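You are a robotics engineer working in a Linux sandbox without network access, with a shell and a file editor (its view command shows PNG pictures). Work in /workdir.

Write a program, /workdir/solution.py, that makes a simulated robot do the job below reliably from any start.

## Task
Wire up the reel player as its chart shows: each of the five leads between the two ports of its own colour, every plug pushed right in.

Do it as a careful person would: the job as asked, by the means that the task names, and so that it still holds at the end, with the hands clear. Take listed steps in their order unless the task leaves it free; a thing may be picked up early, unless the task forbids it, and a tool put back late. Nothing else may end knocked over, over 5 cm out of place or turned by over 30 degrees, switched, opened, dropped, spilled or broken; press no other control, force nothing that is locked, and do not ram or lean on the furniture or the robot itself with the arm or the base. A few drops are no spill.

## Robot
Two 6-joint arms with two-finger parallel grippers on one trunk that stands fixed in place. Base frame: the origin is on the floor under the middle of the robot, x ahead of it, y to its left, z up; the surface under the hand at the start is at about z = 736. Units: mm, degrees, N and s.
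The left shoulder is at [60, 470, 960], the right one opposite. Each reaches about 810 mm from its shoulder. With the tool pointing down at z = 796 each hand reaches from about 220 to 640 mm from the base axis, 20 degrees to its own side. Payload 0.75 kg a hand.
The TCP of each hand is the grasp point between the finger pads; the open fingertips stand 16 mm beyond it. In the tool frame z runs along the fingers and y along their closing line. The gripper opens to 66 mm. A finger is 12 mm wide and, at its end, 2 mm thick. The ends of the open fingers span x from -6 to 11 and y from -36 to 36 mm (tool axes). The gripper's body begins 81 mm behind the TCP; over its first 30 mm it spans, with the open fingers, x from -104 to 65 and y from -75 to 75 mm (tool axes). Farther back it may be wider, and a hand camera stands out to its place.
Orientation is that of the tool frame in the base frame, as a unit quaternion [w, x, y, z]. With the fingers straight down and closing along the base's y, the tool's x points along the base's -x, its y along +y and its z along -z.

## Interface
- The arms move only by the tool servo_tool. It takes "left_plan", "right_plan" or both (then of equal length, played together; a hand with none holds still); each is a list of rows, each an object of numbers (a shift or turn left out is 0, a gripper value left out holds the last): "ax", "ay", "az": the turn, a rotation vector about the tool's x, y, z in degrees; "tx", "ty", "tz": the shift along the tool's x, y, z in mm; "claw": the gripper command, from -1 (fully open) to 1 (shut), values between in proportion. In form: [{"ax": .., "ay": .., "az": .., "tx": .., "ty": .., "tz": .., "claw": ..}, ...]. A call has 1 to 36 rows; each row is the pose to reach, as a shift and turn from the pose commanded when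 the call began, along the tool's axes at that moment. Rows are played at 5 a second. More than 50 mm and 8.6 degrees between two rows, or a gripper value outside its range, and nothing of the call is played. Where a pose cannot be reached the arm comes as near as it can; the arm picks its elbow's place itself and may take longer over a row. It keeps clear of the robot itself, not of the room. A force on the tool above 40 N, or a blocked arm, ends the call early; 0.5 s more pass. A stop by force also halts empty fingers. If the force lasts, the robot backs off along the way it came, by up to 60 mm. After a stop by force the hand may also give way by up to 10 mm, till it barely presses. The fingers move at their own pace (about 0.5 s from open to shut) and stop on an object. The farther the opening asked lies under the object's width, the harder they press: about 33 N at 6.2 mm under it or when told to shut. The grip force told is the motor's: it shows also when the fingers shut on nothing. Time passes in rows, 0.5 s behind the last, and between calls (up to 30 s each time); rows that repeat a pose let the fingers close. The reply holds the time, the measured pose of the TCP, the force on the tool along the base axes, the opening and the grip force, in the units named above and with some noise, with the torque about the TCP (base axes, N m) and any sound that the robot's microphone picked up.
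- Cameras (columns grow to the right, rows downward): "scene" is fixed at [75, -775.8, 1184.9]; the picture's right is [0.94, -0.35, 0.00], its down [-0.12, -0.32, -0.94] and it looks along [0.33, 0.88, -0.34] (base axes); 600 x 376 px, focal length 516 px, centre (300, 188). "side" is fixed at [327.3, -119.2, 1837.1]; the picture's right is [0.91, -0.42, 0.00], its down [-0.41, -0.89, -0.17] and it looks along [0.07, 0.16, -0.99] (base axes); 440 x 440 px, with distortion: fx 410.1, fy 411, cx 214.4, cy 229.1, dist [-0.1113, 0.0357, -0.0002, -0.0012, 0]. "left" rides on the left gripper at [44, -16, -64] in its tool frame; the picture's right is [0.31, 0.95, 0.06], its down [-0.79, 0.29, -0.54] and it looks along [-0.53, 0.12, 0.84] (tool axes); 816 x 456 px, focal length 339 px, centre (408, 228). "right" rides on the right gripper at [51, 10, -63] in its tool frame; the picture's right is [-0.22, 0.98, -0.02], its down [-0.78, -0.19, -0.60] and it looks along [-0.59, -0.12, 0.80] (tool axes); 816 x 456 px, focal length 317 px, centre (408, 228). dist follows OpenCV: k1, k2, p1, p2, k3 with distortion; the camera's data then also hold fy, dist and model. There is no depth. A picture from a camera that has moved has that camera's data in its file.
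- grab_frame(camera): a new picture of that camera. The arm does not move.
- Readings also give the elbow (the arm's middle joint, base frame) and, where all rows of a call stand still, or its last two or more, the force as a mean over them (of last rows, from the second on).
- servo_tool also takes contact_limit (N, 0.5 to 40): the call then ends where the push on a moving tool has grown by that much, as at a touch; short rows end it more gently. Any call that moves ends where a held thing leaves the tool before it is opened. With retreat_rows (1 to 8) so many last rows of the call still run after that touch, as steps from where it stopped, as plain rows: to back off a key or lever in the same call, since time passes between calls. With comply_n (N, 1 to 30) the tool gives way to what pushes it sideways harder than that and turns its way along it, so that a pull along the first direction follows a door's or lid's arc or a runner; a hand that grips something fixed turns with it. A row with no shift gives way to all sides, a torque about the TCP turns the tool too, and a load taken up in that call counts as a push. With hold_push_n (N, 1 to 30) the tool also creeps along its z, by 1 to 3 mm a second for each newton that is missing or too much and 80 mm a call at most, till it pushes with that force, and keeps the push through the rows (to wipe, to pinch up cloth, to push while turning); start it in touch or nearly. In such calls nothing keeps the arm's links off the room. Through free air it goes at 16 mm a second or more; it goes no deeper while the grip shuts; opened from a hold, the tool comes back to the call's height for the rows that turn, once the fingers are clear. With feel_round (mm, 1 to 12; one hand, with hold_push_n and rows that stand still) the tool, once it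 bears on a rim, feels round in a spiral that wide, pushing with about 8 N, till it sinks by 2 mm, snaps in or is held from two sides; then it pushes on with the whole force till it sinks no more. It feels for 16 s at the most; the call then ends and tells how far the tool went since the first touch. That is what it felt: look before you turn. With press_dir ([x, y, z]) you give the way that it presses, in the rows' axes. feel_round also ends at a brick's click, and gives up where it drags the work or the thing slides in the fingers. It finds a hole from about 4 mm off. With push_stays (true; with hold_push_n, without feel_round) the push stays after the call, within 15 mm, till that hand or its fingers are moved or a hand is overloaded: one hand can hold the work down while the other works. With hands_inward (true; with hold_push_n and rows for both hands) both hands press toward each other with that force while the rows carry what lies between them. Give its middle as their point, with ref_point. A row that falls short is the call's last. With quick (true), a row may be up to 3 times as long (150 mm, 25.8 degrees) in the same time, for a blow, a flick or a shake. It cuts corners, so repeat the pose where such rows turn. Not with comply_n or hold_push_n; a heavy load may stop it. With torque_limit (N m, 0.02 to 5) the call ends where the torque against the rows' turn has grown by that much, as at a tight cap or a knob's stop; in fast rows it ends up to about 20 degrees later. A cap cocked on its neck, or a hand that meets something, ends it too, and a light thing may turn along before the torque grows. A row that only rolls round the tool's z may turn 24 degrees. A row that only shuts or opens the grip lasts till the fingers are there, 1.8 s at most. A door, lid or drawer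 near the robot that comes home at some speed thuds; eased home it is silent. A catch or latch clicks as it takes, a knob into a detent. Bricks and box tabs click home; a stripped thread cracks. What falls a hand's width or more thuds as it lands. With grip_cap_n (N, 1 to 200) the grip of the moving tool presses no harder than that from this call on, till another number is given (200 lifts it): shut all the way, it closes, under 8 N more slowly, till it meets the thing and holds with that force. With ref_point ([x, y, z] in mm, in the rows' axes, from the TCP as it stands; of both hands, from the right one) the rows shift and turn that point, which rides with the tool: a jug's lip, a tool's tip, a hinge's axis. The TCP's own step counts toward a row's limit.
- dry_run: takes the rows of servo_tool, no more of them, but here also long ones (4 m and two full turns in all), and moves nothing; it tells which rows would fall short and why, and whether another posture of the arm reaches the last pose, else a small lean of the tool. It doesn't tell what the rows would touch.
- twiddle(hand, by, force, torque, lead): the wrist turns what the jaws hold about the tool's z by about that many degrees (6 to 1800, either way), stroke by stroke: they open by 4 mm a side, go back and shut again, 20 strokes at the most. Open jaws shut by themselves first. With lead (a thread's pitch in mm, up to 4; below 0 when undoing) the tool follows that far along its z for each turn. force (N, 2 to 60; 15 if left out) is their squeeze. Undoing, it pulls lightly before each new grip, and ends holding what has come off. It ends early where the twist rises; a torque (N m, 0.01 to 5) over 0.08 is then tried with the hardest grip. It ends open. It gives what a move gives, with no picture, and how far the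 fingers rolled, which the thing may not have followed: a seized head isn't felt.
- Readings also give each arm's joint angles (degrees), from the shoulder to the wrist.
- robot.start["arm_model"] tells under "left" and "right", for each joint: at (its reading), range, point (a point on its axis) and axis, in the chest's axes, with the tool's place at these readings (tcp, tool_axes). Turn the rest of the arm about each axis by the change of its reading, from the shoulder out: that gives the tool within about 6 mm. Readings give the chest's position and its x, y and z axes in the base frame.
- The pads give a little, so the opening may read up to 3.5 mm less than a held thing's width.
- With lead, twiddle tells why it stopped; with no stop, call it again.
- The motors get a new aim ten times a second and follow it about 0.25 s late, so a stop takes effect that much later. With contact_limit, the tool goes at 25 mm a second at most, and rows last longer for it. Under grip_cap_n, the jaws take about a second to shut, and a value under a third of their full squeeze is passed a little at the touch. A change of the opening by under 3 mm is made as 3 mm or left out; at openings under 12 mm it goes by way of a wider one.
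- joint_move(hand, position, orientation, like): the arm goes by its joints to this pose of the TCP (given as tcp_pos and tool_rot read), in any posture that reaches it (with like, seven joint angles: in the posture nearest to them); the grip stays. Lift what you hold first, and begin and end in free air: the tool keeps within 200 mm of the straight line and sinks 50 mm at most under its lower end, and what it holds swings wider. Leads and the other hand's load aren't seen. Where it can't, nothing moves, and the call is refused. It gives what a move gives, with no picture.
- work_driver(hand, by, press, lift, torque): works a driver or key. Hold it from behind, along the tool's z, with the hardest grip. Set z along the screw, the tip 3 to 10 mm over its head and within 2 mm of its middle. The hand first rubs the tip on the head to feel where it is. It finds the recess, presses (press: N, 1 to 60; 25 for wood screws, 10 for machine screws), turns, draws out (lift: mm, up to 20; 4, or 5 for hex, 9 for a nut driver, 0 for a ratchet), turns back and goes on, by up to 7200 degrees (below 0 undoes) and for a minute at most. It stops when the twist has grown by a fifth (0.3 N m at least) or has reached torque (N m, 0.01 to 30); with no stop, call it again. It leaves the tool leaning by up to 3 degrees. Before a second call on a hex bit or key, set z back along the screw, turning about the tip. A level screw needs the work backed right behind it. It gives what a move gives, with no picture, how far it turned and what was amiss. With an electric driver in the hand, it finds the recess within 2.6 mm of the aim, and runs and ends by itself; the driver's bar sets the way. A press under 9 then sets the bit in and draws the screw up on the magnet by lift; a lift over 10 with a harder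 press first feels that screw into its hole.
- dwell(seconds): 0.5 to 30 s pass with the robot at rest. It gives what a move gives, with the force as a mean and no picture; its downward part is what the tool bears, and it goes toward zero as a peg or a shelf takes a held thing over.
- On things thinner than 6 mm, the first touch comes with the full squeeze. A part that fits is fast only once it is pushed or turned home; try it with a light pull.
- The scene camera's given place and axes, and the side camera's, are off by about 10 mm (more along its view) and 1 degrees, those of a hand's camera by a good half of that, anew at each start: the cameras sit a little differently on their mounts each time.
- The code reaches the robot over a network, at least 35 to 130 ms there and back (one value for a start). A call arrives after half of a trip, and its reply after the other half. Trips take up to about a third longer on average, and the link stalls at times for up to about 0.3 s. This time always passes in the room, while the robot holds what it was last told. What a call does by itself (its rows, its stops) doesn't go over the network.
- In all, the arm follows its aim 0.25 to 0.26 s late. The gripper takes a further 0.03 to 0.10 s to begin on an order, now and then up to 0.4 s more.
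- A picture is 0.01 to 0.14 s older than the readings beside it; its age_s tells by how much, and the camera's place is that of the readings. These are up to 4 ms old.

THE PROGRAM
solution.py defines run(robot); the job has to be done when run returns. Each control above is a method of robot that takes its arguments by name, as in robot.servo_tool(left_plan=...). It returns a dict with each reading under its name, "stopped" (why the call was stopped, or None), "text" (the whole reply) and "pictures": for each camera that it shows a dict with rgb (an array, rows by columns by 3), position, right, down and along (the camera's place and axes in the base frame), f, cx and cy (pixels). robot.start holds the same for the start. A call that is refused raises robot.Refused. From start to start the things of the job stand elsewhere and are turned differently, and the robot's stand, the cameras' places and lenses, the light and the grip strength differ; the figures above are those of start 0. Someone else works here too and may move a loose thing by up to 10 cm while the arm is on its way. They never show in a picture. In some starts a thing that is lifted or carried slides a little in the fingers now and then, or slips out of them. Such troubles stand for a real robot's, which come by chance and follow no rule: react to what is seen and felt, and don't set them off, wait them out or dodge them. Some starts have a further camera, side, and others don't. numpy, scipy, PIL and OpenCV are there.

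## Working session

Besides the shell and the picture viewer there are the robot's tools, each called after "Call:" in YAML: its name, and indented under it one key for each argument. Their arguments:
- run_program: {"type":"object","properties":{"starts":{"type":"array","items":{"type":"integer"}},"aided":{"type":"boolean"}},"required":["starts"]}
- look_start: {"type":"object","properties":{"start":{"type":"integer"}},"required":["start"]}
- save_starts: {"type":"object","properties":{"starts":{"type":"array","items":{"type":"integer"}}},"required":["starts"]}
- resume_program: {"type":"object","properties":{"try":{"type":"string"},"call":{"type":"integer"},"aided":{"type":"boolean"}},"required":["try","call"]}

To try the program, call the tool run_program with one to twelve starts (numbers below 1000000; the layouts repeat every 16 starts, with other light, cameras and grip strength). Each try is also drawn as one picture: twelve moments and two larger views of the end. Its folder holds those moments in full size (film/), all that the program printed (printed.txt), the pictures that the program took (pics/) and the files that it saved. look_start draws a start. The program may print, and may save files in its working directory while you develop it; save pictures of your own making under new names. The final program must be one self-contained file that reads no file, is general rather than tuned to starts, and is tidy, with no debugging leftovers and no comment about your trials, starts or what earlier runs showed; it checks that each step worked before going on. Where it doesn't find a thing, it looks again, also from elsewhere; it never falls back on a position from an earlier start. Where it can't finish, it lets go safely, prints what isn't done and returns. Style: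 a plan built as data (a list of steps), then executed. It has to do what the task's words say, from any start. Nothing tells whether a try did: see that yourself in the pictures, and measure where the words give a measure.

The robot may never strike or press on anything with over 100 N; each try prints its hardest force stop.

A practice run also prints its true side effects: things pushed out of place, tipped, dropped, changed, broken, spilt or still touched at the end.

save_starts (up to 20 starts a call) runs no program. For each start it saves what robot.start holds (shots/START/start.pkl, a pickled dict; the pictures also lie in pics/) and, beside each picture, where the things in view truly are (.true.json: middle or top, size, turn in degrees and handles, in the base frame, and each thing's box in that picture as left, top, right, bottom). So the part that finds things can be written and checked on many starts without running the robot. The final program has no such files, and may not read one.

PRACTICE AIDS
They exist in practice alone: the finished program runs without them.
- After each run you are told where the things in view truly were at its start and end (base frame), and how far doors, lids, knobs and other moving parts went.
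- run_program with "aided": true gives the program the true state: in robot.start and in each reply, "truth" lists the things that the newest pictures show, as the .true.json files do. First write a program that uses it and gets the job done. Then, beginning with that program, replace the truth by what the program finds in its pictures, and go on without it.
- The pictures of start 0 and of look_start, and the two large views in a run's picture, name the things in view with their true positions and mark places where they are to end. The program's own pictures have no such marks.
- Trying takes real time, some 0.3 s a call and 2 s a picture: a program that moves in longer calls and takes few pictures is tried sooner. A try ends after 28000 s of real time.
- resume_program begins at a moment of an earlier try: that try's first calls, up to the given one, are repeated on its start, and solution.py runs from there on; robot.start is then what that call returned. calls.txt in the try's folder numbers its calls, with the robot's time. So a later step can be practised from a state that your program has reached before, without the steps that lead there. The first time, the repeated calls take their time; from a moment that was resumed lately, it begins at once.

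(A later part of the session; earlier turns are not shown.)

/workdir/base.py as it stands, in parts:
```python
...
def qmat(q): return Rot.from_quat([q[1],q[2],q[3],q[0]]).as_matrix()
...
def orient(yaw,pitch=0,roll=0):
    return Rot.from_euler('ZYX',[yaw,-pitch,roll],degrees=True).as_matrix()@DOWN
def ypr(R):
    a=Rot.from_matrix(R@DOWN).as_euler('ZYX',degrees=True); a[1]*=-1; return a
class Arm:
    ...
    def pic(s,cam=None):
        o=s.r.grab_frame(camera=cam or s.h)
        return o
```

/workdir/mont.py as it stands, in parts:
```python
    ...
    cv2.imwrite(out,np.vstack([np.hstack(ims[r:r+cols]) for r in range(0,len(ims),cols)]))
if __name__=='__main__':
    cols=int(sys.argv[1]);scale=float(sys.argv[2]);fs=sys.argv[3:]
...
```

View /workdir/v/m.png

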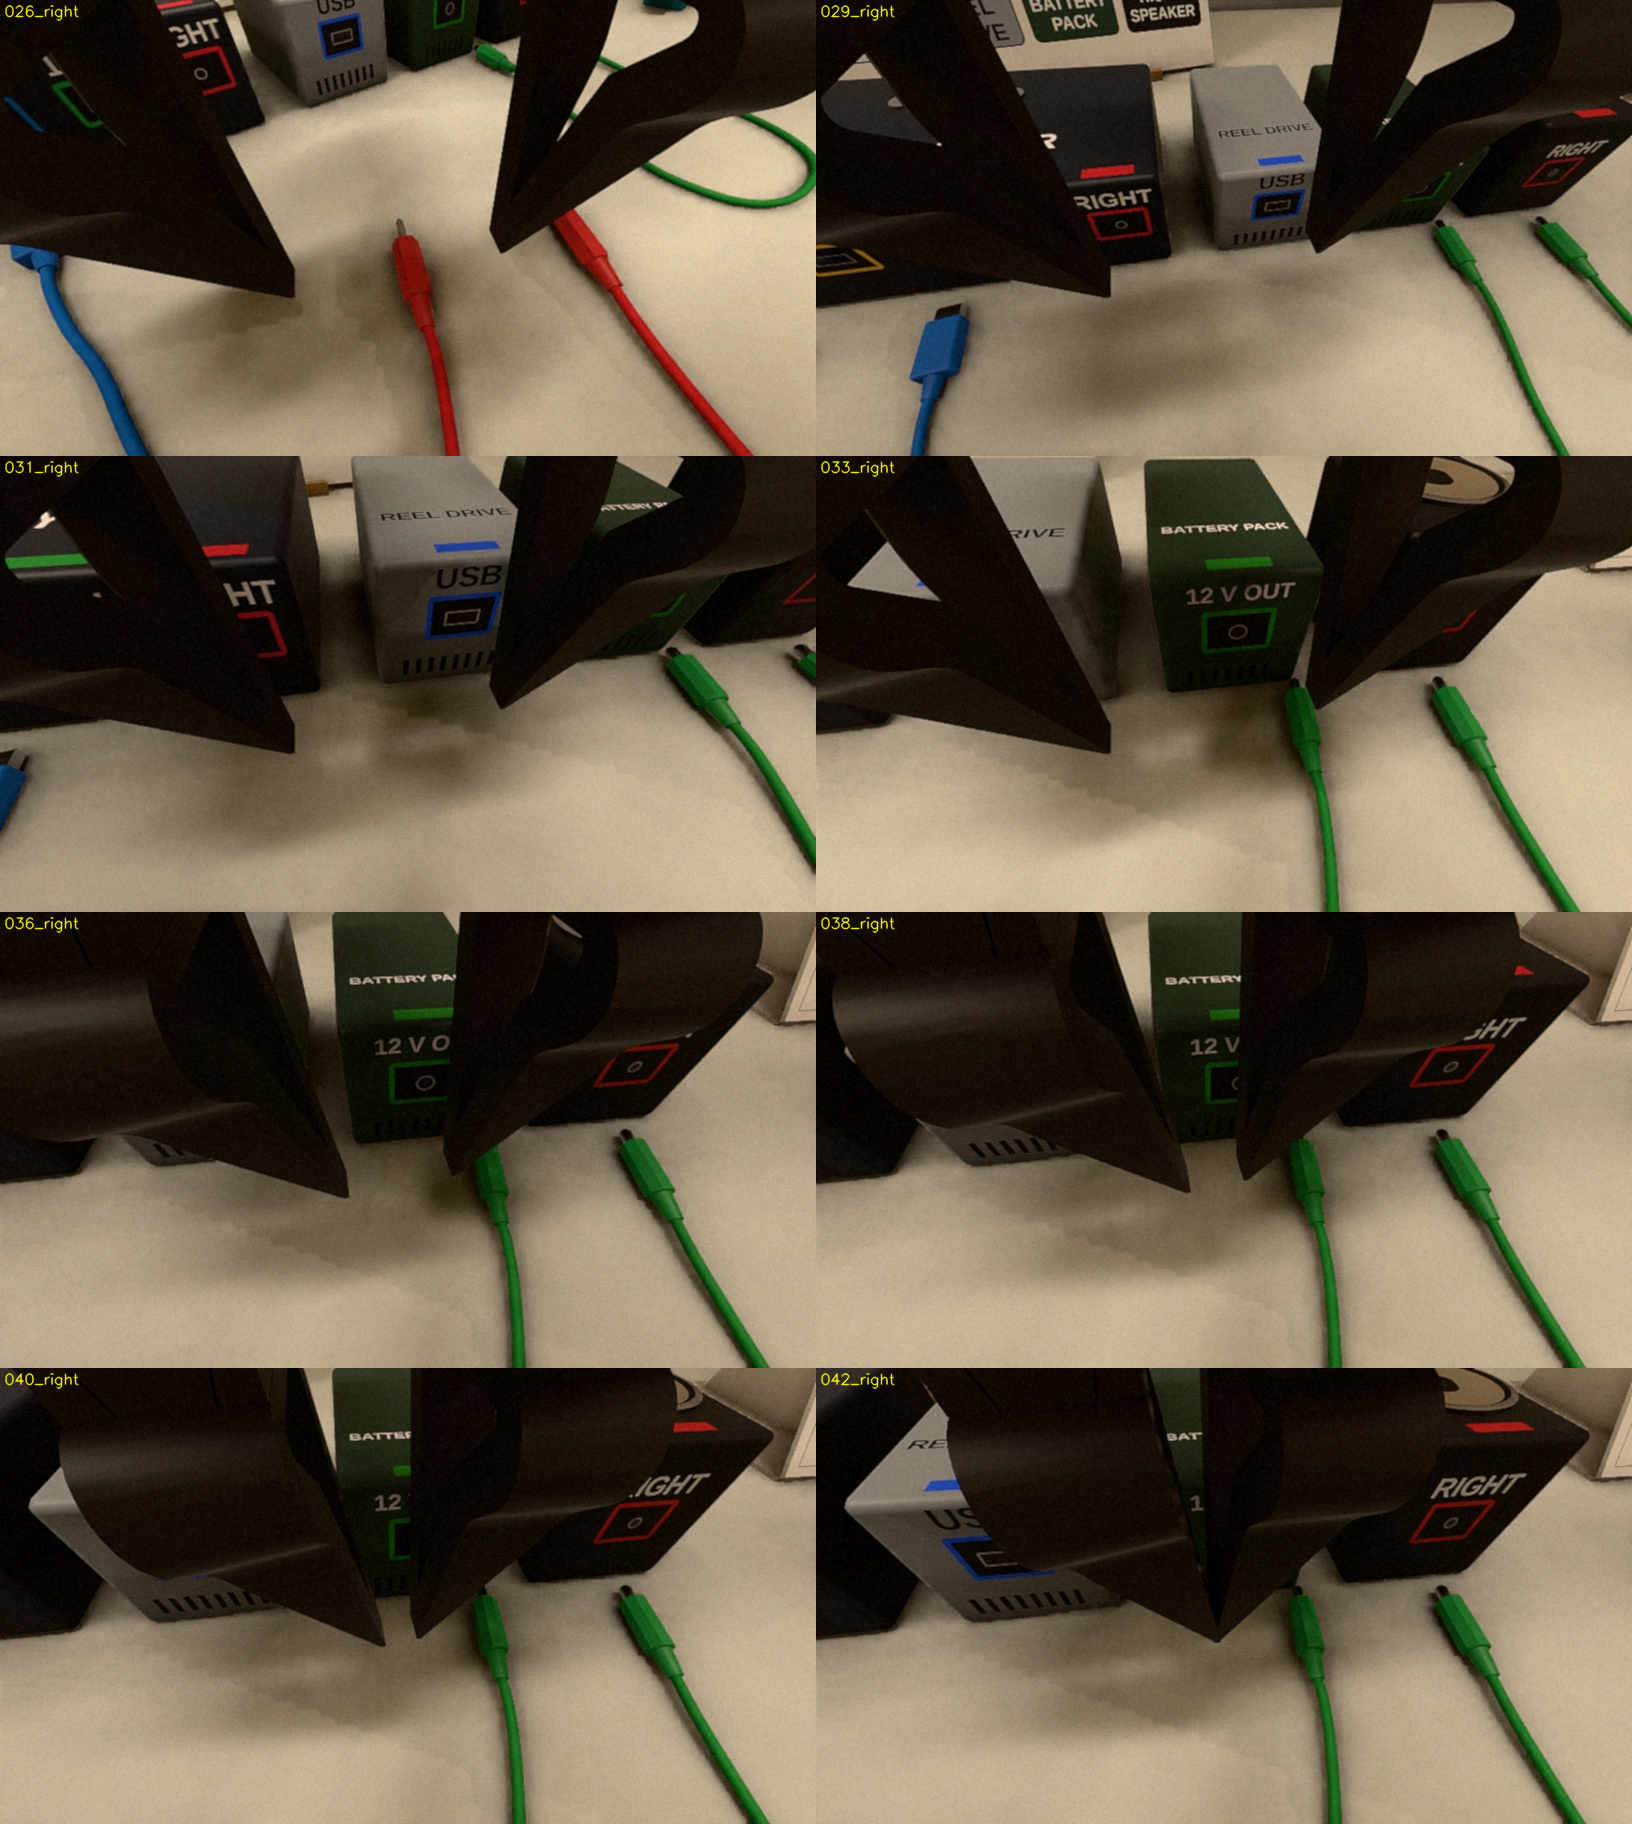

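```bash
cd /workdir; df -h . | tail -1; pip list 2>/dev/null | head -50 | tr '\n' ' '; which gcc g++; python3 -c "
import json
for s in range(16):
    t=json.load(open(f'shots/{s}/pics/000_left.true.json'))['things']
    print(s,[(x['name'][0],[int(v) for v in x['size']],x['tilt']) for x in t if 'plug' in x['name']][::2])
"
cat >> base.py <<'EOF'
class Rec:
    def __init__(s,robot):
        s._r=robot;s.start=robot.start;s.Refused=robot.Refused;s.f=open('log.pkl','wb');s.put('start',{},robot.start)
    def put(s,name,kw,o):
        o=dict(o);o['pictures']={c:{k:v for k,v in p.items() if k!='rgb'} for c,p in o.get('pictures',{}).items()}
        pickle.dump((name,kw,o),s.f);s.f.flush()
    def note(s,**kw): pickle.dump(('note',kw,{}),s.f);s.f.flush()
    def __getattr__(s,name):
        def call(**kw):
            o=getattr(s._r,name)(**kw);s.put(name,kw,o);return o
        return call
EOF
cat base.py > solution.py; cat >> solution.py <<'EOF'
def run(robot):
    robot=Rec(robot)
    rng=np.random.default_rng(0)
    L=Arm(robot,'left');R=Arm(robot,'right')
    def go(A,*a,**k):
        A.go(*a,say=False,**k); robot.note(h=A.h,cp=A.cp,cR=A.cR)
    go(R,[300,-350,1000],orient(0))
    n=np.array([np.cos(.3),np.sin(.3),0]);u=np.array([-n[1],n[0],0]);c=np.array([525,75,736])
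    for A,lo,hi in ((L,-120,280),(R,-340,60)):
        for s in np.linspace(lo,hi,36):
            h=rng.uniform(75,190)
            p=c+u*(s+rng.uniform(-30,30))-n*rng.uniform(50,160)+[0,0,h]
            go(A,p,orient(17+rng.uniform(-35,35),rng.uniform(-10,25),rng.uniform(-10,10)),hold=2)
            o=A.pic()
        print(o['taken'])
        p=c+u*(20 if A is L else -20)-n*70+[0,0,60]
        go(A,p+[0,0,50],orient(17),hold=2)
        go(A,p,orient(17),hold=2);A.pic()
        for ax in range(3):
            for d in [3,6,9,12,15,10,5,0,-5,-10,-15,0]:
                e=np.zeros(3);e[ax]=d
                go(A,p+e,orient(17),hold=2);A.pic()
        go(A,[300,350 if A is L else -350,1000],orient(0))
EOF
```

```text
/dev/vda        252G  1.5G   80G   2% /
0 [('r', [12, 10, 52], 90), ('b', [16, 10, 47], 90), ('w', [12, 10, 52], 90), ('g', [12, 12, 47], 90), ('y', [20, 11, 47], 90)]
1 [('r', [12, 10, 54], 88), ('b', [17, 10, 49], 90), ('w', [12, 10, 54], 90), ('g', [12, 12, 50], 90), ('y', [21, 12, 49], 90)]
2 [('r', [13, 11, 57], 88), ('b', [18, 10, 51], 90), ('w', [13, 11, 57], 90), ('g', [13, 13, 52], 90), ('y', [22, 12, 51], 90)]
3 [('r', [11, 10, 51], 90), ('b', [16, 9, 46], 90), ('w', [11, 10, 51], 90), ('g', [12, 12, 46], 90), ('y', [20, 11, 46], 90)]
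4 [('r', [12, 10, 53], 89), ('b', [17, 10, 48], 90), ('w', [12, 10, 53], 90), ('g', [12, 12, 49], 90), ('y', [21, 11, 48], 90)]
5 [('r', [11, 10, 52], 90), ('b', [16, 10, 47], 90), ('w', [11, 10, 52], 90), ('g', [12, 12, 47], 90), ('y', [20, 11, 47], 90)]
6 [('r', [12, 10, 54], 90), ('b', [17, 10, 49], 90), ('w', [12, 10, 54], 90), ('g', [12, 12, 49], 90), ('y', [21, 12, 49], 90)]
7 [('r', [12, 11, 55], 90), ('b', [17, 10, 50], 90), ('w', [12, 11, 55], 90), ('g', [13, 13, 50], 90), ('y', [21, 12, 50], 90)]
8 [('r', [12, 10, 54], 88), ('b', [17, 10, 49], 90), ('w', [12, 10, 54], 90), ('g', [12, 12, 49], 90), ('y', [21, 11, 49], 90)]
9 [('r', [12, 11, 56], 90), ('b', [18, 10, 51], 90), ('w', [12, 11, 56], 90), ('g', [13, 13, 51], 89), ('y', [22, 12, 51], 90)]
10 [('r', [12, 10, 52], 90), ('b', [16, 10, 47], 90), ('w', [12, 10, 52], 90), ('g', [12, 12, 48], 90), ('y', [20, 11, 47], 90)]
11 [('r', [12, 11, 55], 90), ('b', [17, 10, 50], 90), ('w', [12, 11, 55], 90), ('g', [13, 13, 50], 88), ('y', [21, 12, 50], 90)]
12 [('r', [12, 11, 55], 90), ('b', [17, 10, 50], 90), ('w', [12, 11, 55], 90), ('g', [13, 13, 51], 90), ('y', [21, 12, 50], 90)]
13 [('r', [12, 10, 54], 90), ('b', [17, 10, 49], 90), ('w', [12, 10, 54], 90), ('g', [12, 12, 50], 90), ('y', [21, 12, 49], 90)]
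14 [('r', [12, 10, 54], 90), ('b', [17, 10, 49], 90), ('w', [12, 10, 54], 90), ('g', [12, 12, 49], 90), ('y', [21, 12, 49], 90)]
15 [('r', [11, 10, 50], 90), ('b', [16, 9, 46], 90), ('w', [11, 10, 50], 88), ('g', [12, 12, 46], 90), ('y', [20, 11, 46], 90)]which: no gcc in (/usr/local/sbin:/usr/local/bin:/usr/sbin:/usr/bin:/sbin:/bin)
which: no g++ in (/usr/local/sbin:/usr/local/bin:/usr/sbin:/usr/bin:/sbin:/bin)
```

Call:
run_program:
  starts: [0]
  aided: true

```text
start 0: the program ran to its end; ended at 242 s after 297 calls; force stops 0; side effects: none; picture: runs/003_start0/film.png
truly, at the start (base frame, mm): red sound lead middle [265.0, -67.0, 738.0]; red sound plug middle [391.0, -62.0, 741.0], turned -105.0 degrees; red sound plug middle [372.0, -132.0, 741.0], turned -105.0 degrees; blue usb lead middle [356.0, 78.0, 738.0]; blue usb plug middle [459.0, 145.0, 740.0], turned -77.0 degrees; blue usb plug middle [480.0, 75.0, 740.0], turned -74.0 degrees; white sound lead middle [261.0, 67.0, 739.0]; white sound plug middle [325.0, 171.0, 741.0], turned -50.0 degrees; white sound plug middle [386.0, 109.0, 741.0], turned -58.0 degrees; green power lead middle [419.0, -249.0, 738.0]; green power plug middle [536.0, -209.0, 742.0], turned -88.0 degrees; green power plug middle [538.0, -281.0, 742.0], turned -88.0 degrees; yellow video lead middle [292.0, 340.0, 738.0]; yellow video plug middle [399.0, 402.0, 741.0], turned -77.0 degrees; yellow video plug middle [415.0, 332.0, 741.0], turned -77.0 degrees; tiny paintbrush middle [360.0, -425.0, 779.0], turned 99.0 degrees
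truly, at the end (base frame, mm): red sound lead middle [262.0, -68.0, 738.0]; red sound plug middle [372.0, -90.0, 741.0], turned -124.0 degrees; red sound plug middle [372.0, -132.0, 741.0], turned -105.0 degrees; blue usb lead middle [356.0, 78.0, 738.0]; blue usb plug middle [459.0, 145.0, 740.0], turned -77.0 degrees; blue usb plug middle [480.0, 75.0, 740.0], turned -74.0 degrees; white sound lead middle [261.0, 67.0, 739.0]; white sound plug middle [325.0, 171.0, 741.0], turned -50.0 degrees; white sound plug middle [386.0, 109.0, 741.0], turned -58.0 degrees; green power lead middle [419.0, -249.0, 738.0]; green power plug middle [536.0, -209.0, 742.0], turned -88.0 degrees; green power plug middle [538.0, -281.0, 742.0], turned -88.0 degrees; yellow video lead middle [292.0, 340.0, 738.0]; yellow video plug middle [399.0, 402.0, 741.0], turned -77.0 degrees; yellow video plug middle [415.0, 332.0, 741.0], turned -77.0 degrees; tiny paintbrush middle [360.0, -425.0, 779.0], turned 99.0 degrees
```

```bash
cd /workdir; ls runs/003_start0; cat runs/003_start0/printed.txt; ls runs/003_start0/pics/*.png | wc -l; cat > kin.py <<'EOF'
import numpy as np,pickle,glob,os
from scipy.spatial.transform import Rotation as Rot
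from base import qmat,orient,ypr
J6=[0,1,3,4,5,6]
def rv(v): return Rot.from_rotvec(v).as_matrix()
def load(d):
    f=open(d+'/log.pkl','rb');L=[]
    while 1:
        try: L.append(pickle.load(f))
        except EOFError: break
    fs=[x for x in sorted(glob.glob(d+'/pics/*.png'),key=lambda x:int(os.path.basename(x).split('_')[0])) if not os.path.basename(x).startswith('000')]
    g=[l for l in L if l[0]=='grab_frame']
    if len(g)==len(fs):
        for l,x in zip(g,fs): l[2]['file']=x
    else: print('pic count',len(g),len(fs))
    return L
class Kin:
    def __init__(s,m):
        s.at=np.radians(m['at'])[J6];s.pt=np.array(m['point'])[J6]+[0,0,960];s.ax=np.array(m['axis'])[J6];s.ax/=np.linalg.norm(s.ax,axis=1)[:,None]
        s.p=np.array(m['tcp'])+[0,0,960];u,_,v=np.linalg.svd(np.array(m['tool_axes']).T);s.R=u@v
    def fk(s,q):
        R=np.eye(3);t=np.zeros(3);P=[];A=[]
        for i in range(6):
            P.append(R@s.pt[i]+t);A.append(R@s.ax[i])
            r=rv(s.ax[i]*(q[i]-s.at[i]));t=t+R@(s.pt[i]-r@s.pt[i]);R=R@r
        p=R@s.p+t;A=np.array(A)
        return p,R@s.R,np.vstack([np.cross(A,p-np.array(P)).T,A.T])
    def ik(s,p,R,q):
        q=q.copy()
        for i in range(20):
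            p0,R0,J=s.fk(q);e=np.r_[p-p0,Rot.from_matrix(R@R0.T).as_rotvec()]
            d=np.linalg.solve(J,e);q+=d
            if abs(d).max()<1e-7:break
        return q
EOF
cat > a1.py <<'EOF'
from kin import *
L=load('runs/003_start0');st=L[0][2]
for h in ['left','right']:
    K=Kin(st['arm_model'][h]);D=[];pq=None
    for a,b in zip(L,L[1:]):
        if b[0]=='note' and b[1]['h']==h:
            o=a[2];q0=np.radians(o[h+'_joint angles'])[J6];p=np.array(o[h+'_tcp_pos']);R=qmat(o[h+'_tool_rot'])
            q=K.ik(p,R,q0);qc=K.ik(b[1]['cp'],b[1]['cR'],q);J=K.fk(q)[2]
            tau=J.T@np.r_[np.array(o[h+'_ft_force'])/1000,o[h+'_wrist_torque']]
            if pq is not None: D.append(np.r_[np.degrees(q-q0),np.degrees(q-pq),np.degrees(qc-q),tau,np.degrees(q)])
            pq=q
    D=np.array(D);print(h,'ik-read',D[:,:6].mean(0),D[:,:6].std(0))
    for j in range(6):
        k=np.polyfit(D[:,12+j],D[:,18+j],1);up=D[:,6+j]>.5;dn=D[:,6+j]<-.5
        print(j,'tau/deg',k.round(3),'res %.3f'%np.std(np.polyval(k,D[:,12+j])-D[:,18+j]),'up %.3f %.3f dn %.3f %.3f'%(D[up,12+j].mean(),D[up,12+j].std(),D[dn,12+j].mean(),D[dn,12+j].std()))
    if h=='left':
        for d in D[[*range(0,10),*range(37,74)]]: print(d[6:12],d[12:18])
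EOF
python3 a1.py
```

```text
calls.txt
film
film.png
log.pkl
pics
printed.txt
solution.py


150
left ik-read [-0.    0.01 -0.01  0.03  0.02 -0.01] [0.04 0.05 0.07 0.05 0.07 0.06]
0 tau/deg [0.   0.01] res 0.324 up -3.763 31.104 dn 58.871 240.996
1 tau/deg [-0.    0.36] res 1.097 up -1640.647 7058.417 dn -167.450 918.921
2 tau/deg [ 0.   -0.28] res 3.055 up 273.586 1700.629 dn 2187.039 11657.740
3 tau/deg [-0.   -0.04] res 0.162 up 41.894 1054.458 dn 281.272 1117.832
4 tau/deg [-0.   -0.39] res 1.869 up -1169.116 5727.175 dn -157.527 875.616
5 tau/deg [ 0. -0.] res 0.037 up -220.375 1255.094 dn 74.078 322.379
[  5.14 -17.35  35.09  -1.81 -11.88  69.06] [ -137.84   176.44  -663.65  4610.62   495.25 -4166.91]
[  0.93  -0.36  -7.33   2.58  -0.38 -50.65] [  0.24   5.33   3.7   -4.82 -12.23  -2.92]
[ -9.18  -0.72  15.32   5.56 -10.85 -11.26] [  0.55  38.31 -66.33  -5.09  23.44  -9.52]
[  9.88   6.49 -22.37   1.05  30.24  66.57] [   59.54   888.64 -1462.36 -2834.15  -123.32 -3565.39]
[-11.62  -9.05  19.53   2.73 -21.09 -28.28] [   -0.7  -4474.98  9251.08     7.47 -4420.49  1441.76]
[  9.18 -16.34  29.74   0.14 -17.55 -15.96] [ -1.1   19.49 -24.41  -6.39   1.66  -5.09]
[-10.41  12.93 -24.44  10.2   20.91  25.5 ] [  1081.27 -29855.32  60443.21   3773.54 -28625.85   2696.8 ]
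[ 10.92 -18.43  44.03 -19.   -45.01 -27.7 ] [ -2.27  19.13 -21.04  -7.29  -1.88  -4.06]
[-10.13   8.36 -21.11  19.46  21.06  19.58] [  0.58  23.93 -33.53  -6.6    6.54  -2.24]
[ -3.47   8.44 -15.4   -3.78  19.49 -16.46] [    1.36   763.95 -1516.22    -6.96   748.6     -3.66]
[-0.05  0.36  0.11  0.07 -0.13 -0.34] [  0.24  23.4  -34.23  -7.06   7.32  -1.64]
[-0.32  0.27 -0.19 -0.17  0.13 -0.13] [  0.35  23.68 -35.11  -6.89   7.72  -1.73]
[-0.26  0.43 -0.65  0.07  0.31 -0.26] [  0.39  23.81 -35.57  -6.96   7.95  -1.69]
[-0.19  0.41 -0.61 -0.03  0.23 -0.15] [  0.36  23.98 -36.09  -6.93   8.29  -1.75]
[-0.38  0.44 -0.74  0.03  0.25 -0.36] [  0.53  24.13 -36.52  -6.97   8.62  -1.6 ]
[ 0.01  0.01 -0.01  0.   -0.    0.12] [  0.87  23.15 -34.58  -6.97   7.67  -1.36]
[ 0.43  0.02  1.1   0.02 -0.32  0.12] [  0.8   22.19 -33.84  -6.99   7.08  -1.12]
[ 0.64 -0.41  1.01 -0.06 -0.48  0.61] [  0.52  21.72 -33.09  -6.93   6.7   -1.37]
[ 0.36 -0.4   0.78  0.06 -0.42  0.29] [  0.53  21.26 -32.19  -6.99   6.29  -1.3 ]
[ 0.53 -0.69  0.96  0.04 -0.48  0.47] [  0.37  21.13 -31.53  -7.03   5.97  -1.39]
[ 0.49 -0.55  0.77  0.06 -0.28  0.44] [  0.25  20.88 -30.75  -7.09   5.48  -1.46]
[-1.12  0.24 -1.86 -0.04  0.96 -0.84] [  0.25  23.12 -33.75  -7.05   6.91  -1.73]
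[-0.19 -0.01  0.03  0.06 -0.09 -0.34] [  0.23  22.6  -32.76  -7.11   6.49  -1.6 ]
[-0.23 -0.08  0.9  -0.02 -0.54 -0.3 ] [  0.25  22.17 -32.65  -7.09   6.54  -1.52]
[-0.39  0.09  0.61  0.08 -0.18 -0.36] [  0.41  21.58 -32.28  -7.17   6.23  -1.38]
[-0.22 -0.33  0.67 -0.08 -0.23 -0.21] [  0.41  21.41 -31.99  -7.09   5.99  -1.39]
[-0.14 -0.07  0.38  0.03 -0.13 -0.18] [  0.33  21.   -31.43  -7.12   5.66  -1.44]
[ 0.   -0.04 -0.27 -0.02  0.3   0.15] [  0.7   21.84 -32.74  -7.1    6.14  -1.22]
[ 0.37 -0.02 -0.9  -0.09  0.4   0.37] [  0.7   22.69 -33.47  -7.01   6.55  -1.22]
[ 0.52  0.17 -1.07  0.1   0.34  0.54] [  0.55  23.39 -34.11  -7.11   7.05  -1.4 ]
[ 0.43  0.56 -0.91  0.01  0.3   0.46] [  0.47  23.73 -34.97  -7.12   7.63  -1.5 ]
[ 0.42  0.58 -1.17 -0.    0.53  0.48] [  0.41  24.08 -35.66  -7.11   8.01  -1.62]
[ 0.45  1.   -1.56 -0.    0.51  0.51] [  0.31  24.08 -36.06  -7.11   8.47  -1.78]
[-1.07 -0.24  2.6   0.03 -1.24 -1.28] [  0.32  21.49 -33.07  -7.15   6.95  -1.56]
[ 0.03 -0.28 -0.   -0.02  0.28  0.06] [  0.29  21.51 -33.16  -7.13   7.03  -1.63]
[ 0.01 -0.38  0.05 -0.1   0.42 -0.01] [  0.28  21.63 -33.32  -7.03   6.97  -1.61]
[-0.04 -0.22  0.02  0.11  0.43 -0.05] [  0.32  21.6  -33.46  -7.14   6.9   -1.56]
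[-0.03 -0.24 -0.02  0.01  0.42  0.  ] [  0.35  21.6  -33.56  -7.15   6.85  -1.56]
[-0.06 -0.24 -0.38 -0.04  0.63  0.03] [  0.41  21.6  -33.31  -7.11   6.59  -1.59]
[ 0.05  0.04 -0.12 -0.05 -0.25  0.06] [  0.36  21.96 -32.97  -7.06   6.22  -1.66]
[-0.04 -0.01  0.46  0.08 -1.27 -0.06] [  0.4   22.39 -33.24  -7.14   6.88  -1.6 ]
[-0.    0.01  0.31 -0.03 -0.64  0.07] [  0.4   22.81 -33.38  -7.11   6.93  -1.67]
[-0.01  0.    0.2   0.04 -0.61 -0.07] [  0.41  23.24 -33.43  -7.15   6.95  -1.6 ]
[ 0.02  0.48  0.01 -0.07 -0.57 -0.  ] [  0.38  23.21 -33.32  -7.09   6.95  -1.59]
[-0.04  0.36  0.25  0.04 -0.6  -0.13] [  0.43  23.32 -33.47  -7.12   6.98  -1.47]
[ 0.02 -0.13  0.2   0.06  1.56 -0.04] [  0.4   22.1  -34.05  -7.18   7.14  -1.43]
[-27.28 -64.8   31.41  -2.58  34.35 -40.06] [  8.93  18.45  -3.74  -4.62 -20.45   2.89]
right ik-read [-0.   -0.02  0.04  0.02 -0.02 -0.02] [0.04 0.09 0.18 0.06 0.13 0.09]
0 tau/deg [ 0.   -0.01] res 0.572 up -2.200 9.241 dn -6.075 21.187
1 tau/deg [-0.    0.19] res 1.666 up -50.847 681.209 dn 384.316 1164.362
2 tau/deg [0.   0.42] res 3.808 up -721.037 2194.848 dn 22.640 1244.305
3 tau/deg [ 0.   -0.06] res 0.194 up 1.863 2.822 dn -66.447 298.290
4 tau/deg [-0.    0.47] res 2.815 up 49.171 617.947 dn 336.196 1086.380
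5 tau/deg [ 0.   -0.01] res 0.055 up -66.019 281.928 dn -4.225 8.133
```

```bash
cd /workdir; cat > a2.py <<'EOF'
from kin import *
L=load('runs/003_start0');st=L[0][2]
for h in ['left','right']:
    i=0
    for a,b in zip(L,L[1:]):
        if b[0]=='note' and b[1]['h']==h:
            o=a[2];p=np.array(o[h+'_tcp_pos']);R=qmat(o[h+'_tool_rot']);i+=1
            if i<4 or o['stopped']: print(h,i,b[1]['cp'],ypr(b[1]['cR']),p,ypr(R),o[h+'_joint angles'],o['stopped'],[k for k in o if k not in st])
            if o['stopped']: print(o['text'][:400])
EOF
python3 a2.py
```

```text
left 1 [512.47 -68.94 884.25] [-16.84  18.46   8.26] [443.3   5.1 926.8] [-10.2   11.8    4.88] [54.4, 61.7, 0.0, 14.4, -11.8, 98.6, 42.3] None ['left hand out of reach, approached as far as the arm can', "left joints allow a turn about the tool's z of"]
left 2 [448.12 -48.02 880.76] [47.46 18.55 -9.95] [380.3  19.2 918.7] [51.56 12.96 -4.36] [59.5, 44.6, 0.0, 48.9, -13.7, 87.0, 111.3] None ['left_mean force', 'right_mean force', "left joints allow a turn about the tool's z of"]
left 3 [437.53 -83.03 909.6 ] [-5.7  20.21  0.83] [378.3 -13.1 960.3] [ 0.47 13.32 -1.09] [60.4, 44.5, 0.0, 41.2, -11.1, 86.9, 60.7] None ['left_mean force', 'right_mean force', "left joints allow a turn about the tool's z of"]
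right 1 [ 300. -350. 1000.] [ 0. -0.  0.] [ 301.3 -346.7 1001.1] [-0.11 -0.23  0.34] [26.7, -15.4, 0.0, 117.7, 0.5, 77.7, 26.6] None ["right joints allow a turn about the tool's z of"]
right 2 [ 482.3  -295.84  911.46] [35.61 22.04 -7.45] [ 478.1 -295.8  912.3] [35.33 21.45 -6.91] [23.7, 10.9, 0.0, 108.4, -4.0, 38.4, -7.8] None ['left_mean force', 'right_mean force', "right joints allow a turn about the tool's z of"]
right 3 [ 490.65 -306.55  819.46] [26.38  7.38 -6.73] [ 488.  -304.1  817.6] [26.39  7.64 -6.16] [23.7, 28.0, 0.0, 99.6, -8.3, 44.9, 3.1] None ['left_mean force', 'right_mean force', "right joints allow a turn about the tool's z of"]
```

```bash
cd /workdir; cat > a1.py <<'EOF'
from kin import *
from scipy.optimize import least_squares
L=load('runs/003_start0');st=L[0][2]
for h in ['left','right']:
    K=Kin(st['arm_model'][h]);S=[]
    for a,b in zip(L,L[1:]):
        if b[0]=='note' and b[1]['h']==h:
            o=a[2]
            if any('reach' in k for k in o): print('reach',len(S),[(k,v) for k,v in o.items() if 'reach' in k],o[h+'_joint angles']);S=[]
            S.append((o,b[1]))
    def calc(x):
        D=[];pq=None
        for o,b in S:
            q0=np.radians(o[h+'_joint angles'])[J6];p=np.array(o[h+'_tcp_pos']);R=qmat(o[h+'_tool_rot'])
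            q=K.ik(p,R,q0);qc=K.ik(rv(x[3:])@b['cp']+x[:3],rv(x[3:])@b['cR'],q);J=K.fk(q)[2]
            tau=J.T@np.r_[np.array(o.get(h+'_mean force',o[h+'_ft_force']))/1000,o[h+'_wrist_torque']]
            if pq is not None: D.append(np.r_[np.degrees(q-q0),np.degrees(q-pq),np.degrees(qc-q),tau,np.degrees(q)])
            pq=q
        return np.array(D)
    o,b=S[5];dR=qmat(o[h+'_tool_rot'])@b['cR'].T;x=np.r_[np.array(o[h+'_tcp_pos'])-dR@b['cp'],Rot.from_matrix(dR).as_rotvec()]
    S=[s for s in S if s[0][h+'_joint angles'][3]>30]
    def res(x):
        D=calc(x);e=D[:,12:18];t=D[:,18:24];c=(e*t).sum(0)/(t*t).sum(0);return (e-c*t).ravel()
    x=least_squares(res,x,loss='soft_l1',f_scale=.1,max_nfev=8,x_scale=[1,1,1,.01,.01,.01]).x
    D=calc(x);print(h,len(D))
    for j in range(6):
        k=np.polyfit(D[:,12+j],D[:,18+j],1);up=D[:,6+j]>.25;dn=D[:,6+j]<-.25
        print(j,'tau/deg',k.round(3),'res %.3f'%np.std(np.polyval(k,D[:,12+j])-D[:,18+j]),'up %.3f %.3f dn %.3f %.3f'%(D[up,12+j].mean(),D[up,12+j].std(),D[dn,12+j].mean(),D[dn,12+j].std()))
    if h=='right':
        for d in D[-40:]: print(d[6:12],d[12:18])
EOF
python3 a1.py
```

```text
reach 0 [('left hand out of reach, approached as far as the arm can', 'row 6 (row 6: the arm is stretched; short by 32.0 mm and 3.0 degrees)')] [54.4, 61.7, 0.0, 14.4, -11.8, 98.6, 42.3]
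left 73
0 tau/deg [-0.18  0.01] res 0.260 up 0.162 0.182 dn 0.039 0.309
1 tau/deg [-0.25  0.42] res 1.042 up 0.677 0.262 dn -0.390 0.579
2 tau/deg [-3.47 -0.2 ] res 2.256 up 0.273 0.465 dn -0.425 0.417
3 tau/deg [-0.08 -0.04] res 0.130 up 0.025 0.283 dn -0.328 0.220
4 tau/deg [ 0.67 -0.23] res 1.804 up 0.122 0.310 dn -0.149 0.290
5 tau/deg [-0.03 -0.  ] res 0.036 up 0.156 0.336 dn -0.097 0.284
reach 21 [('right hand out of reach, approached as far as the arm can', 'row 4 (row 4: the arm is stretched; short by 6.0 mm and 4.0 degrees)')] [40.9, 61.4, 0.0, 17.8, 8.9, 103.1, 39.0]
reach 4 [('right hand out of reach, approached as far as the arm can', 'row 5 (row 5: the arm is stretched; short by 14.0 mm and 7.0 degrees)')] [50.2, 64.6, 0.0, 17.3, -3.1, 103.1, 46.2]
reach 11 [('right hand out of reach, approached as far as the arm can', 'row 3 (row 3: joint 2 at its end (1 is at the shoulder); short by 12.0 mm and 4.0 degrees)')] [60.4, 67.9, 0.0, 16.4, -8.3, 83.7, 49.3]
reach 39 [('right hand out of reach, approached as far as the arm can', "row 12 (row 12: the arm would meet the robot's body; short by 15.0 mm and 1.0 degrees)")] [67.9, -40.2, 0.0, 157.3, -9.1, 55.5, 86.5]Traceback (most recent call last):
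  File "/workdir/a1.py", line 20, in <module>
    o,b=S[5];dR=qmat(o[h+'_tool_rot'])@b['cR'].T;x=np.r_[np.array(o[h+'_tcp_pos'])-dR@b['cp'],Rot.from_matrix(dR).as_rotvec()]
        ~^^^
IndexError: list index out of range
```

```bash
cd /workdir; cat > sfm.py <<'EOF'
from kin import *
import cv2,sys,scipy.sparse as sp,scipy.sparse.linalg as sl
def frames(d):
    L=load(d);st=L[0][2];F=[];last=st
    for n,kw,o in L:
        if 'left_tcp_pos' in o: last=o
        if n=='grab_frame' and kw['camera'] in('left','right'):
            h=kw['camera'];p=o['pictures'][h];u,_,v=np.linalg.svd(np.c_[p['right'],p['down'],p['along']])
            F.append(dict(h=h,file=o['file'],C=np.array(p['position']),R=u@v,f=p['f'],o=last))
    return st,F
def skew(v):
    S=np.zeros(v.shape[:-1]+(3,3));S[...,0,1]=-v[...,2];S[...,0,2]=v[...,1];S[...,1,2]=-v[...,0];return S-np.swapaxes(S,-1,-2)
if __name__=='__main__':
    d=sys.argv[1];st,F=frames(d);sift=cv2.SIFT_create(1500,contrastThreshold=0.03,enable_precise_upscale=True)
    for h in('left','right'):
        G=[cv2.imread(f['file'],0) for f in F if f['h']==h]
        m=cv2.erode((np.percentile(G,85,axis=0)>70).astype('u1'),np.ones((15,15),'u1'))
        for f,g in zip([f for f in F if f['h']==h],G):
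            k,f['d']=sift.detectAndCompute((255*(g/255)**.7).astype('u1'),m);ok=[x.size<12 for x in k];f['k']=np.array([x.pt for x in k])[ok];f['d']=f['d'][ok];f['n']=(f['k']-[407.5,227.5])/f['f']
    par={}
    def find(a):
        while par.setdefault(a,a)!=a: par[a]=par[par[a]];a=par[a]
        return a
    bf=cv2.BFMatcher()
    for i,a in enumerate(F):
        for j,b in enumerate(F[:i]):
            if np.linalg.norm(a['C']-b['C'])>170 or len(a['k'])<20 or len(b['k'])<20: continue
            M=np.array([(m.queryIdx,m.trainIdx) for m,n in bf.knnMatch(a['d'],b['d'],k=2) if m.distance<.7*n.distance])
            if len(M)<15: continue
            E,ok=cv2.findEssentialMat(a['n'][M[:,0]],b['n'][M[:,1]],np.eye(3),cv2.RANSAC,.999,1/330)
            if ok is None or ok.sum()<14: continue
            for x,y in M[ok.ravel()>0]: par[find((i,x))]=find((j,y))
    T={}
    for a in list(par): T.setdefault(find(a),[]).append(a)
    X=[];ci=[];pi=[];uv=[]
    for t in T.values():
        if len(t)<4 or len({i for i,_ in t})<.8*len(t): continue
        A=np.zeros((3,3));b=np.zeros(3);D=[]
        for i,k in t:
            r=F[i]['R']@np.r_[F[i]['n'][k],1];r/=np.linalg.norm(r);P=np.eye(3)-np.outer(r,r);A+=P;b+=P@F[i]['C'];D.append(r)
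        if np.linalg.eigvalsh(A)[0]/len(t)<.004: continue
        x=np.linalg.solve(A,b)
        if min((x-F[i]['C'])@F[i]['R'][:,2] for i,_ in t)<40: continue
        for i,k in t: ci.append(i);pi.append(len(X));uv.append(F[i]['n'][k])
        X.append(x)
    X=np.array(X);ci=np.array(ci);pi=np.array(pi);uv=np.array(uv);C=np.array([f['C'] for f in F]);R=np.array([f['R'] for f in F]);C0=C.copy();R0=R.copy();n=len(F)
    print(len(X),len(uv))
    for it in range(45):
        c=np.einsum('nji,nj->ni',R[ci],X[pi]-C[ci]);e=(c[:,:2]/c[:,2:]-uv)*330;en=np.linalg.norm(e,axis=1);s=max(.4,20*.8**it);w=1/np.sqrt(1+(en/s)**2)
        Jc=np.zeros((len(c),2,3));Jc[:,0,0]=Jc[:,1,1]=1/c[:,2];Jc[:,:,2]=-c[:,:2]/c[:,2:]**2;Jc*=330*w[:,None,None]
        JX=Jc@np.swapaxes(R[ci],1,2);V=np.concatenate([-JX,Jc@skew(c),JX],2)
        cols=np.c_[ci[:,None]*6+np.arange(6),6*n+pi[:,None]*3+np.arange(3)]
        J=sp.csr_matrix((V.ravel(),(np.repeat(np.arange(2*len(c)),9),np.repeat(cols,2,0).ravel())),shape=(2*len(c),6*n+3*len(X)))
        pw=np.r_[np.tile([1e-3]*3+[1]*3,n),np.full(3*len(X),1e-5)];pr=np.r_[np.c_[C-C0,Rot.from_matrix(np.swapaxes(R0,1,2)@R).as_rotvec()].ravel(),np.zeros(3*len(X))]
        H=J.T@J;dx=-sl.spsolve((H+sp.diags(pw+1e-7*H.diagonal())).tocsc(),J.T@(e*w[:,None]).ravel()+pw*pr,permc_spec='MMD_AT_PLUS_A')
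        dc=dx[:6*n].reshape(-1,6);C+=dc[:,:3];R=R@rv(dc[:,3:]);X+=np.clip(dx[6*n:].reshape(-1,3),-30,30)
        if it%8==4: print(it,np.median(en),(en<1).mean())
    pickle.dump(dict(X=X,ci=ci,pi=pi,uv=uv,C=C,R=R,en=en),open(d+'/sfm.pkl','wb'))
EOF
time python3 sfm.py runs/003_start0
cat > a3.py <<'EOF'
from sfm import *
d=sys.argv[1];st,F=frames(d);S=pickle.load(open(d+'/sfm.pkl','rb'))
for i,f in enumerate(F):
    if i%2==0 or i<0: print(i,f['h'][0],((S['ci']==i)&(S['en']<1)).sum(),f['C'],S['C'][i]-f['C'],Rot.from_matrix(S['R'][i]@f['R'].T).as_rotvec(degrees=True))
EOF
python3 a3.py runs/003_start0
```

```text
1060 11585
4 0.7240079011917062 0.5984462667242123
12 0.37706634398252653 0.7646957272334916
20 0.2892776191856432 0.770392749244713
28 0.2789627801279703 0.7709969788519637
36 0.2766575893665476 0.7720328010358222
44 0.2769295199535612 0.771687526974536
0 l 194 [384.7  -4.6 978.9] [ 0.18  8.82 -1.15] [0.29 1.3  1.14]
2 l 154 [ 320.6  -27.1 1012.8] [ 0.78  6.46 -3.49] [0.54 1.35 1.52]
4 l 56 [317.7 -43.4 993.3] [ 3.97 -1.28 -2.51] [0.6  1.34 1.4 ]
6 l 138 [269.4  43.  976.1] [ 1.04  3.35 -2.07] [0.55 1.33 2.08]
8 l 154 [258.6  81.  924.1] [ 2.5   4.95 -4.5 ] [0.66 1.03 2.72]
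10 l 49 [370.4  69.7 970.6] [0.32 0.74 3.05] [-0.04  1.29  1.66]
12 l 56 [289.9 113.6 959.7] [-0.39  1.33 -0.62] [0.33 1.19 2.38]
14 l 7 [305.7 109.5 977.3] [3.75 0.06 6.62] [-0.73  2.02  1.62]
16 l 9 [246.3 136.  944.4] [ 3.94 -1.38 -1.42] [0.15 1.42 2.72]
18 l 57 [239.6 202.4 926.2] [-0.09  4.46 -3.49] [0.13 1.13 2.45]
20 l 16 [229.2 162.5 978.8] [-1.5   4.75  3.91] [-0.74  1.76  1.42]
22 l 73 [ 274.   208.8 1004.3] [-3.09  0.99 -3.42] [0.01 1.19 2.43]
24 l 12 [308.4 242.9 966.4] [-5.8  -4.06  0.67] [-0.49  0.4   1.87]
26 l 35 [ 215.7  236.7 1037.9] [-3.14  3.3  -1.31] [-0.14  1.31  1.8 ]
28 l 19 [ 277.4  264.2 1025.2] [-2.24 -5.21 -0.44] [-0.81  1.16  1.93]
30 l 29 [ 269.7  278.2 1015.2] [-3.03 -3.38 -3.51] [-0.49  1.28  2.29]
32 l 6 [ 200.5  263.6 1002.5] [49.96  5.88 38.62] [-2.2  11.82  2.01]
34 l 14 [151.2 332.2 998.8] [-4.23 -0.44 -6.08] [0.16 0.89 2.19]
36 l 22 [336.2 108.5 916.6] [-1.99  0.43 -1.48] [ 0.57 -0.13  2.  ]
38 l 27 [338.4 111.3 912.1] [ 0.24 -0.44  0.81] [0.48 0.61 2.19]
40 l 25 [344.1 110.6 911.1] [ 0.15 -0.26  0.63] [0.5  0.59 2.18]
42 l 29 [347.7 110.7 911. ] [ 0.62 -1.22  1.54] [0.65 0.78 2.34]
44 l 24 [335.7 110.5 904.7] [5.07 0.37 4.08] [0.39 1.98 2.3 ]
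46 l 19 [326.6 109.5 905.5] [ 8.52 -0.99  7.45] [0.25 3.2  2.86]
48 l 37 [333.1 109.7 912.9] [ 0.83 -0.78  1.29] [0.57 0.86 2.33]
50 l 21 [333.6 114.1 909.5] [ 0.8  -0.64  1.14] [0.55 0.82 2.36]
52 l 18 [333.  120.9 905.4] [ 1.65 -0.55  1.77] [0.49 0.95 2.39]
54 l 14 [333.3 122.7 906.3] [ 1.16 -0.06  1.56] [0.22 0.9  2.32]
56 l 29 [334.2 112.  913.6] [ 0.2  -1.74  0.58] [0.89 0.71 2.42]
58 l 35 [334.2 102.2 913.8] [ 0.87 -0.22  0.9 ] [0.55 0.8  2.2 ]
60 l 23 [334.6 108.3 903.1] [1.72 0.17 1.71] [0.43 0.96 2.3 ]
62 l 27 [333.7 109.2 908.1] [3.24 0.03 2.95] [0.28 1.47 2.36]
64 l 22 [332.9 110.4 912. ] [ 1.36 -1.12  1.64] [0.6  0.96 2.39]
66 l 26 [334.3 109.7 915.8] [-0.52 -1.   -0.59] [0.64 0.28 2.29]
68 l 29 [334.9 109.1 911.9] [0.77 0.07 0.76] [0.5  0.71 2.19]
70 l 29 [336.  108.5 907.1] [1.57 0.75 1.86] [0.22 1.02 2.19]
72 l 23 [332.6 111.5 903.7] [ 3.97 -0.87  3.44] [0.54 1.69 2.53]
74 r 38 [ 429.7 -315.6  871.7] [3.2  1.64 3.99] [-1.96 -3.12  2.27]
76 r 99 [ 500.2 -272.7  883.2] [ 3.04 -0.71  3.78] [-2.9  -2.94  1.22]
78 r 168 [ 496.6 -212.8  945.1] [1.19 1.89 4.88] [-2.58 -3.73  0.58]
80 r 95 [ 398.2 -187.7  928.4] [-2.56  2.99 -0.62] [-1.53 -4.14  1.92]
82 r 184 [ 467.8 -186.2  929.8] [-0.74 -2.06 -0.02] [-2.36 -3.17  1.17]
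84 r 177 [ 405.  -199.4  980.1] [ 1.12 -1.08  0.66] [-2.56 -3.71  0.86]
86 r 172 [ 473.8 -166.8  910.7] [ 2.06 -2.8   2.06] [-2.49 -3.39  0.95]
88 r 70 [ 370.4 -108.1  930. ] [-0.21  0.92 -0.93] [-2.19 -4.38  1.05]
90 r 166 [386.4 -75.4 877. ] [-2.99  0.92 -0.82] [-1.06 -4.34  1.96]
92 r 80 [422.3 -76.  974.8] [-3.51  3.73 -1.73] [-2.33 -4.09  0.32]
94 r 66 [392.9 -23.4 950. ] [-3.37  5.13 -1.6 ] [-1.92 -4.38  0.54]
96 r 222 [369.5 -59.6 890.5] [ 0.35 -1.24 -0.44] [-1.65 -4.59  1.11]
98 r 97 [332.  -50.2 884.9] [-2.84  1.16 -2.94] [-1.24 -4.45  1.73]
100 r 181 [403.9  23.  882.2] [-5.62  3.76 -2.13] [-0.95 -4.9   1.07]
102 r 131 [330.  -21.6 901.7] [-0.97 -4.75 -3.39] [-0.84 -4.25  1.81]
104 r 44 [409.7 -22.5 859.5] [ 2.27 -3.34  1.18] [-2.28 -4.3  -0.29]
106 r 136 [307.6  21.9 937.9] [-1.84 -5.   -4.74] [-0.96 -4.71  0.83]
108 r 208 [337.5  66.3 903.2] [-5.43 -3.17 -8.26] [-1.64 -4.53 -0.28]
110 r 43 [355.8 -15.4 816. ] [-1.35 -0.94 -3.33] [-1.29 -4.71  1.56]
112 r 50 [361.5 -15.1 816.6] [-1.68 -0.67 -4.71] [-1.26 -5.3   1.55]
114 r 41 [366.5 -17.5 816.2] [-1.   -0.83 -1.19] [-1.44 -4.26  1.57]
116 r 42 [359.7 -14.2 813.6] [-1.22 -0.93 -1.45] [-1.46 -4.24  1.61]
118 r 35 [355.5 -14.9 810.6] [-0.82 -0.4  -1.21] [-1.39 -4.11  1.51]
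120 r 43 [353.  -16.  810.4] [ 0.07 -0.53  2.3 ] [-1.55 -2.92  1.67]
122 r 39 [356.3 -12.2 814.9] [-0.74 -1.73 -2.43] [-1.32 -4.5   1.85]
124 r 48 [359.   -6.4 816.4] [-1.35 -0.62 -1.62] [-1.39 -4.29  1.44]
126 r 47 [359.1  -0.2 817. ] [-1.61 -0.68 -2.48] [-1.39 -4.53  1.37]
128 r 37 [354.7  -7.2 811. ] [-1.05 -0.75 -1.42] [-1.38 -4.15  1.55]
130 r 32 [351.5 -14.5 810.7] [-0.2  -2.26  2.21] [-1.52 -3.06  2.12]
132 r 27 [348.5 -23.  810.9] [-1.26  5.14  2.6 ] [-1.81 -2.88  0.03]
134 r 43 [353.4 -15.5 814.5] [-1.02 -0.62 -2.1 ] [-1.37 -4.36  1.63]
136 r 43 [352.  -15.4 814.3] [-0.77 -0.81 -1.75] [-1.4  -4.26  1.65]
138 r 43 [350.9 -16.9 815.8] [-1.11 -0.18 -2.78] [-1.34 -4.6   1.48]
140 r 51 [351.3 -16.3 815.7] [-1.14 -0.61 -2.68] [-1.33 -4.57  1.59]
142 r 30 [352.3 -14.4 811.3] [-0.43 -0.53 -1.17] [-1.44 -4.13  1.56]
144 r 38 [353.1 -13.3 810.9] [-1.   -1.03 -1.86] [-1.38 -4.36  1.63]
real	4m13.609s
user	4m23.555s
sys	0m3.209s
```

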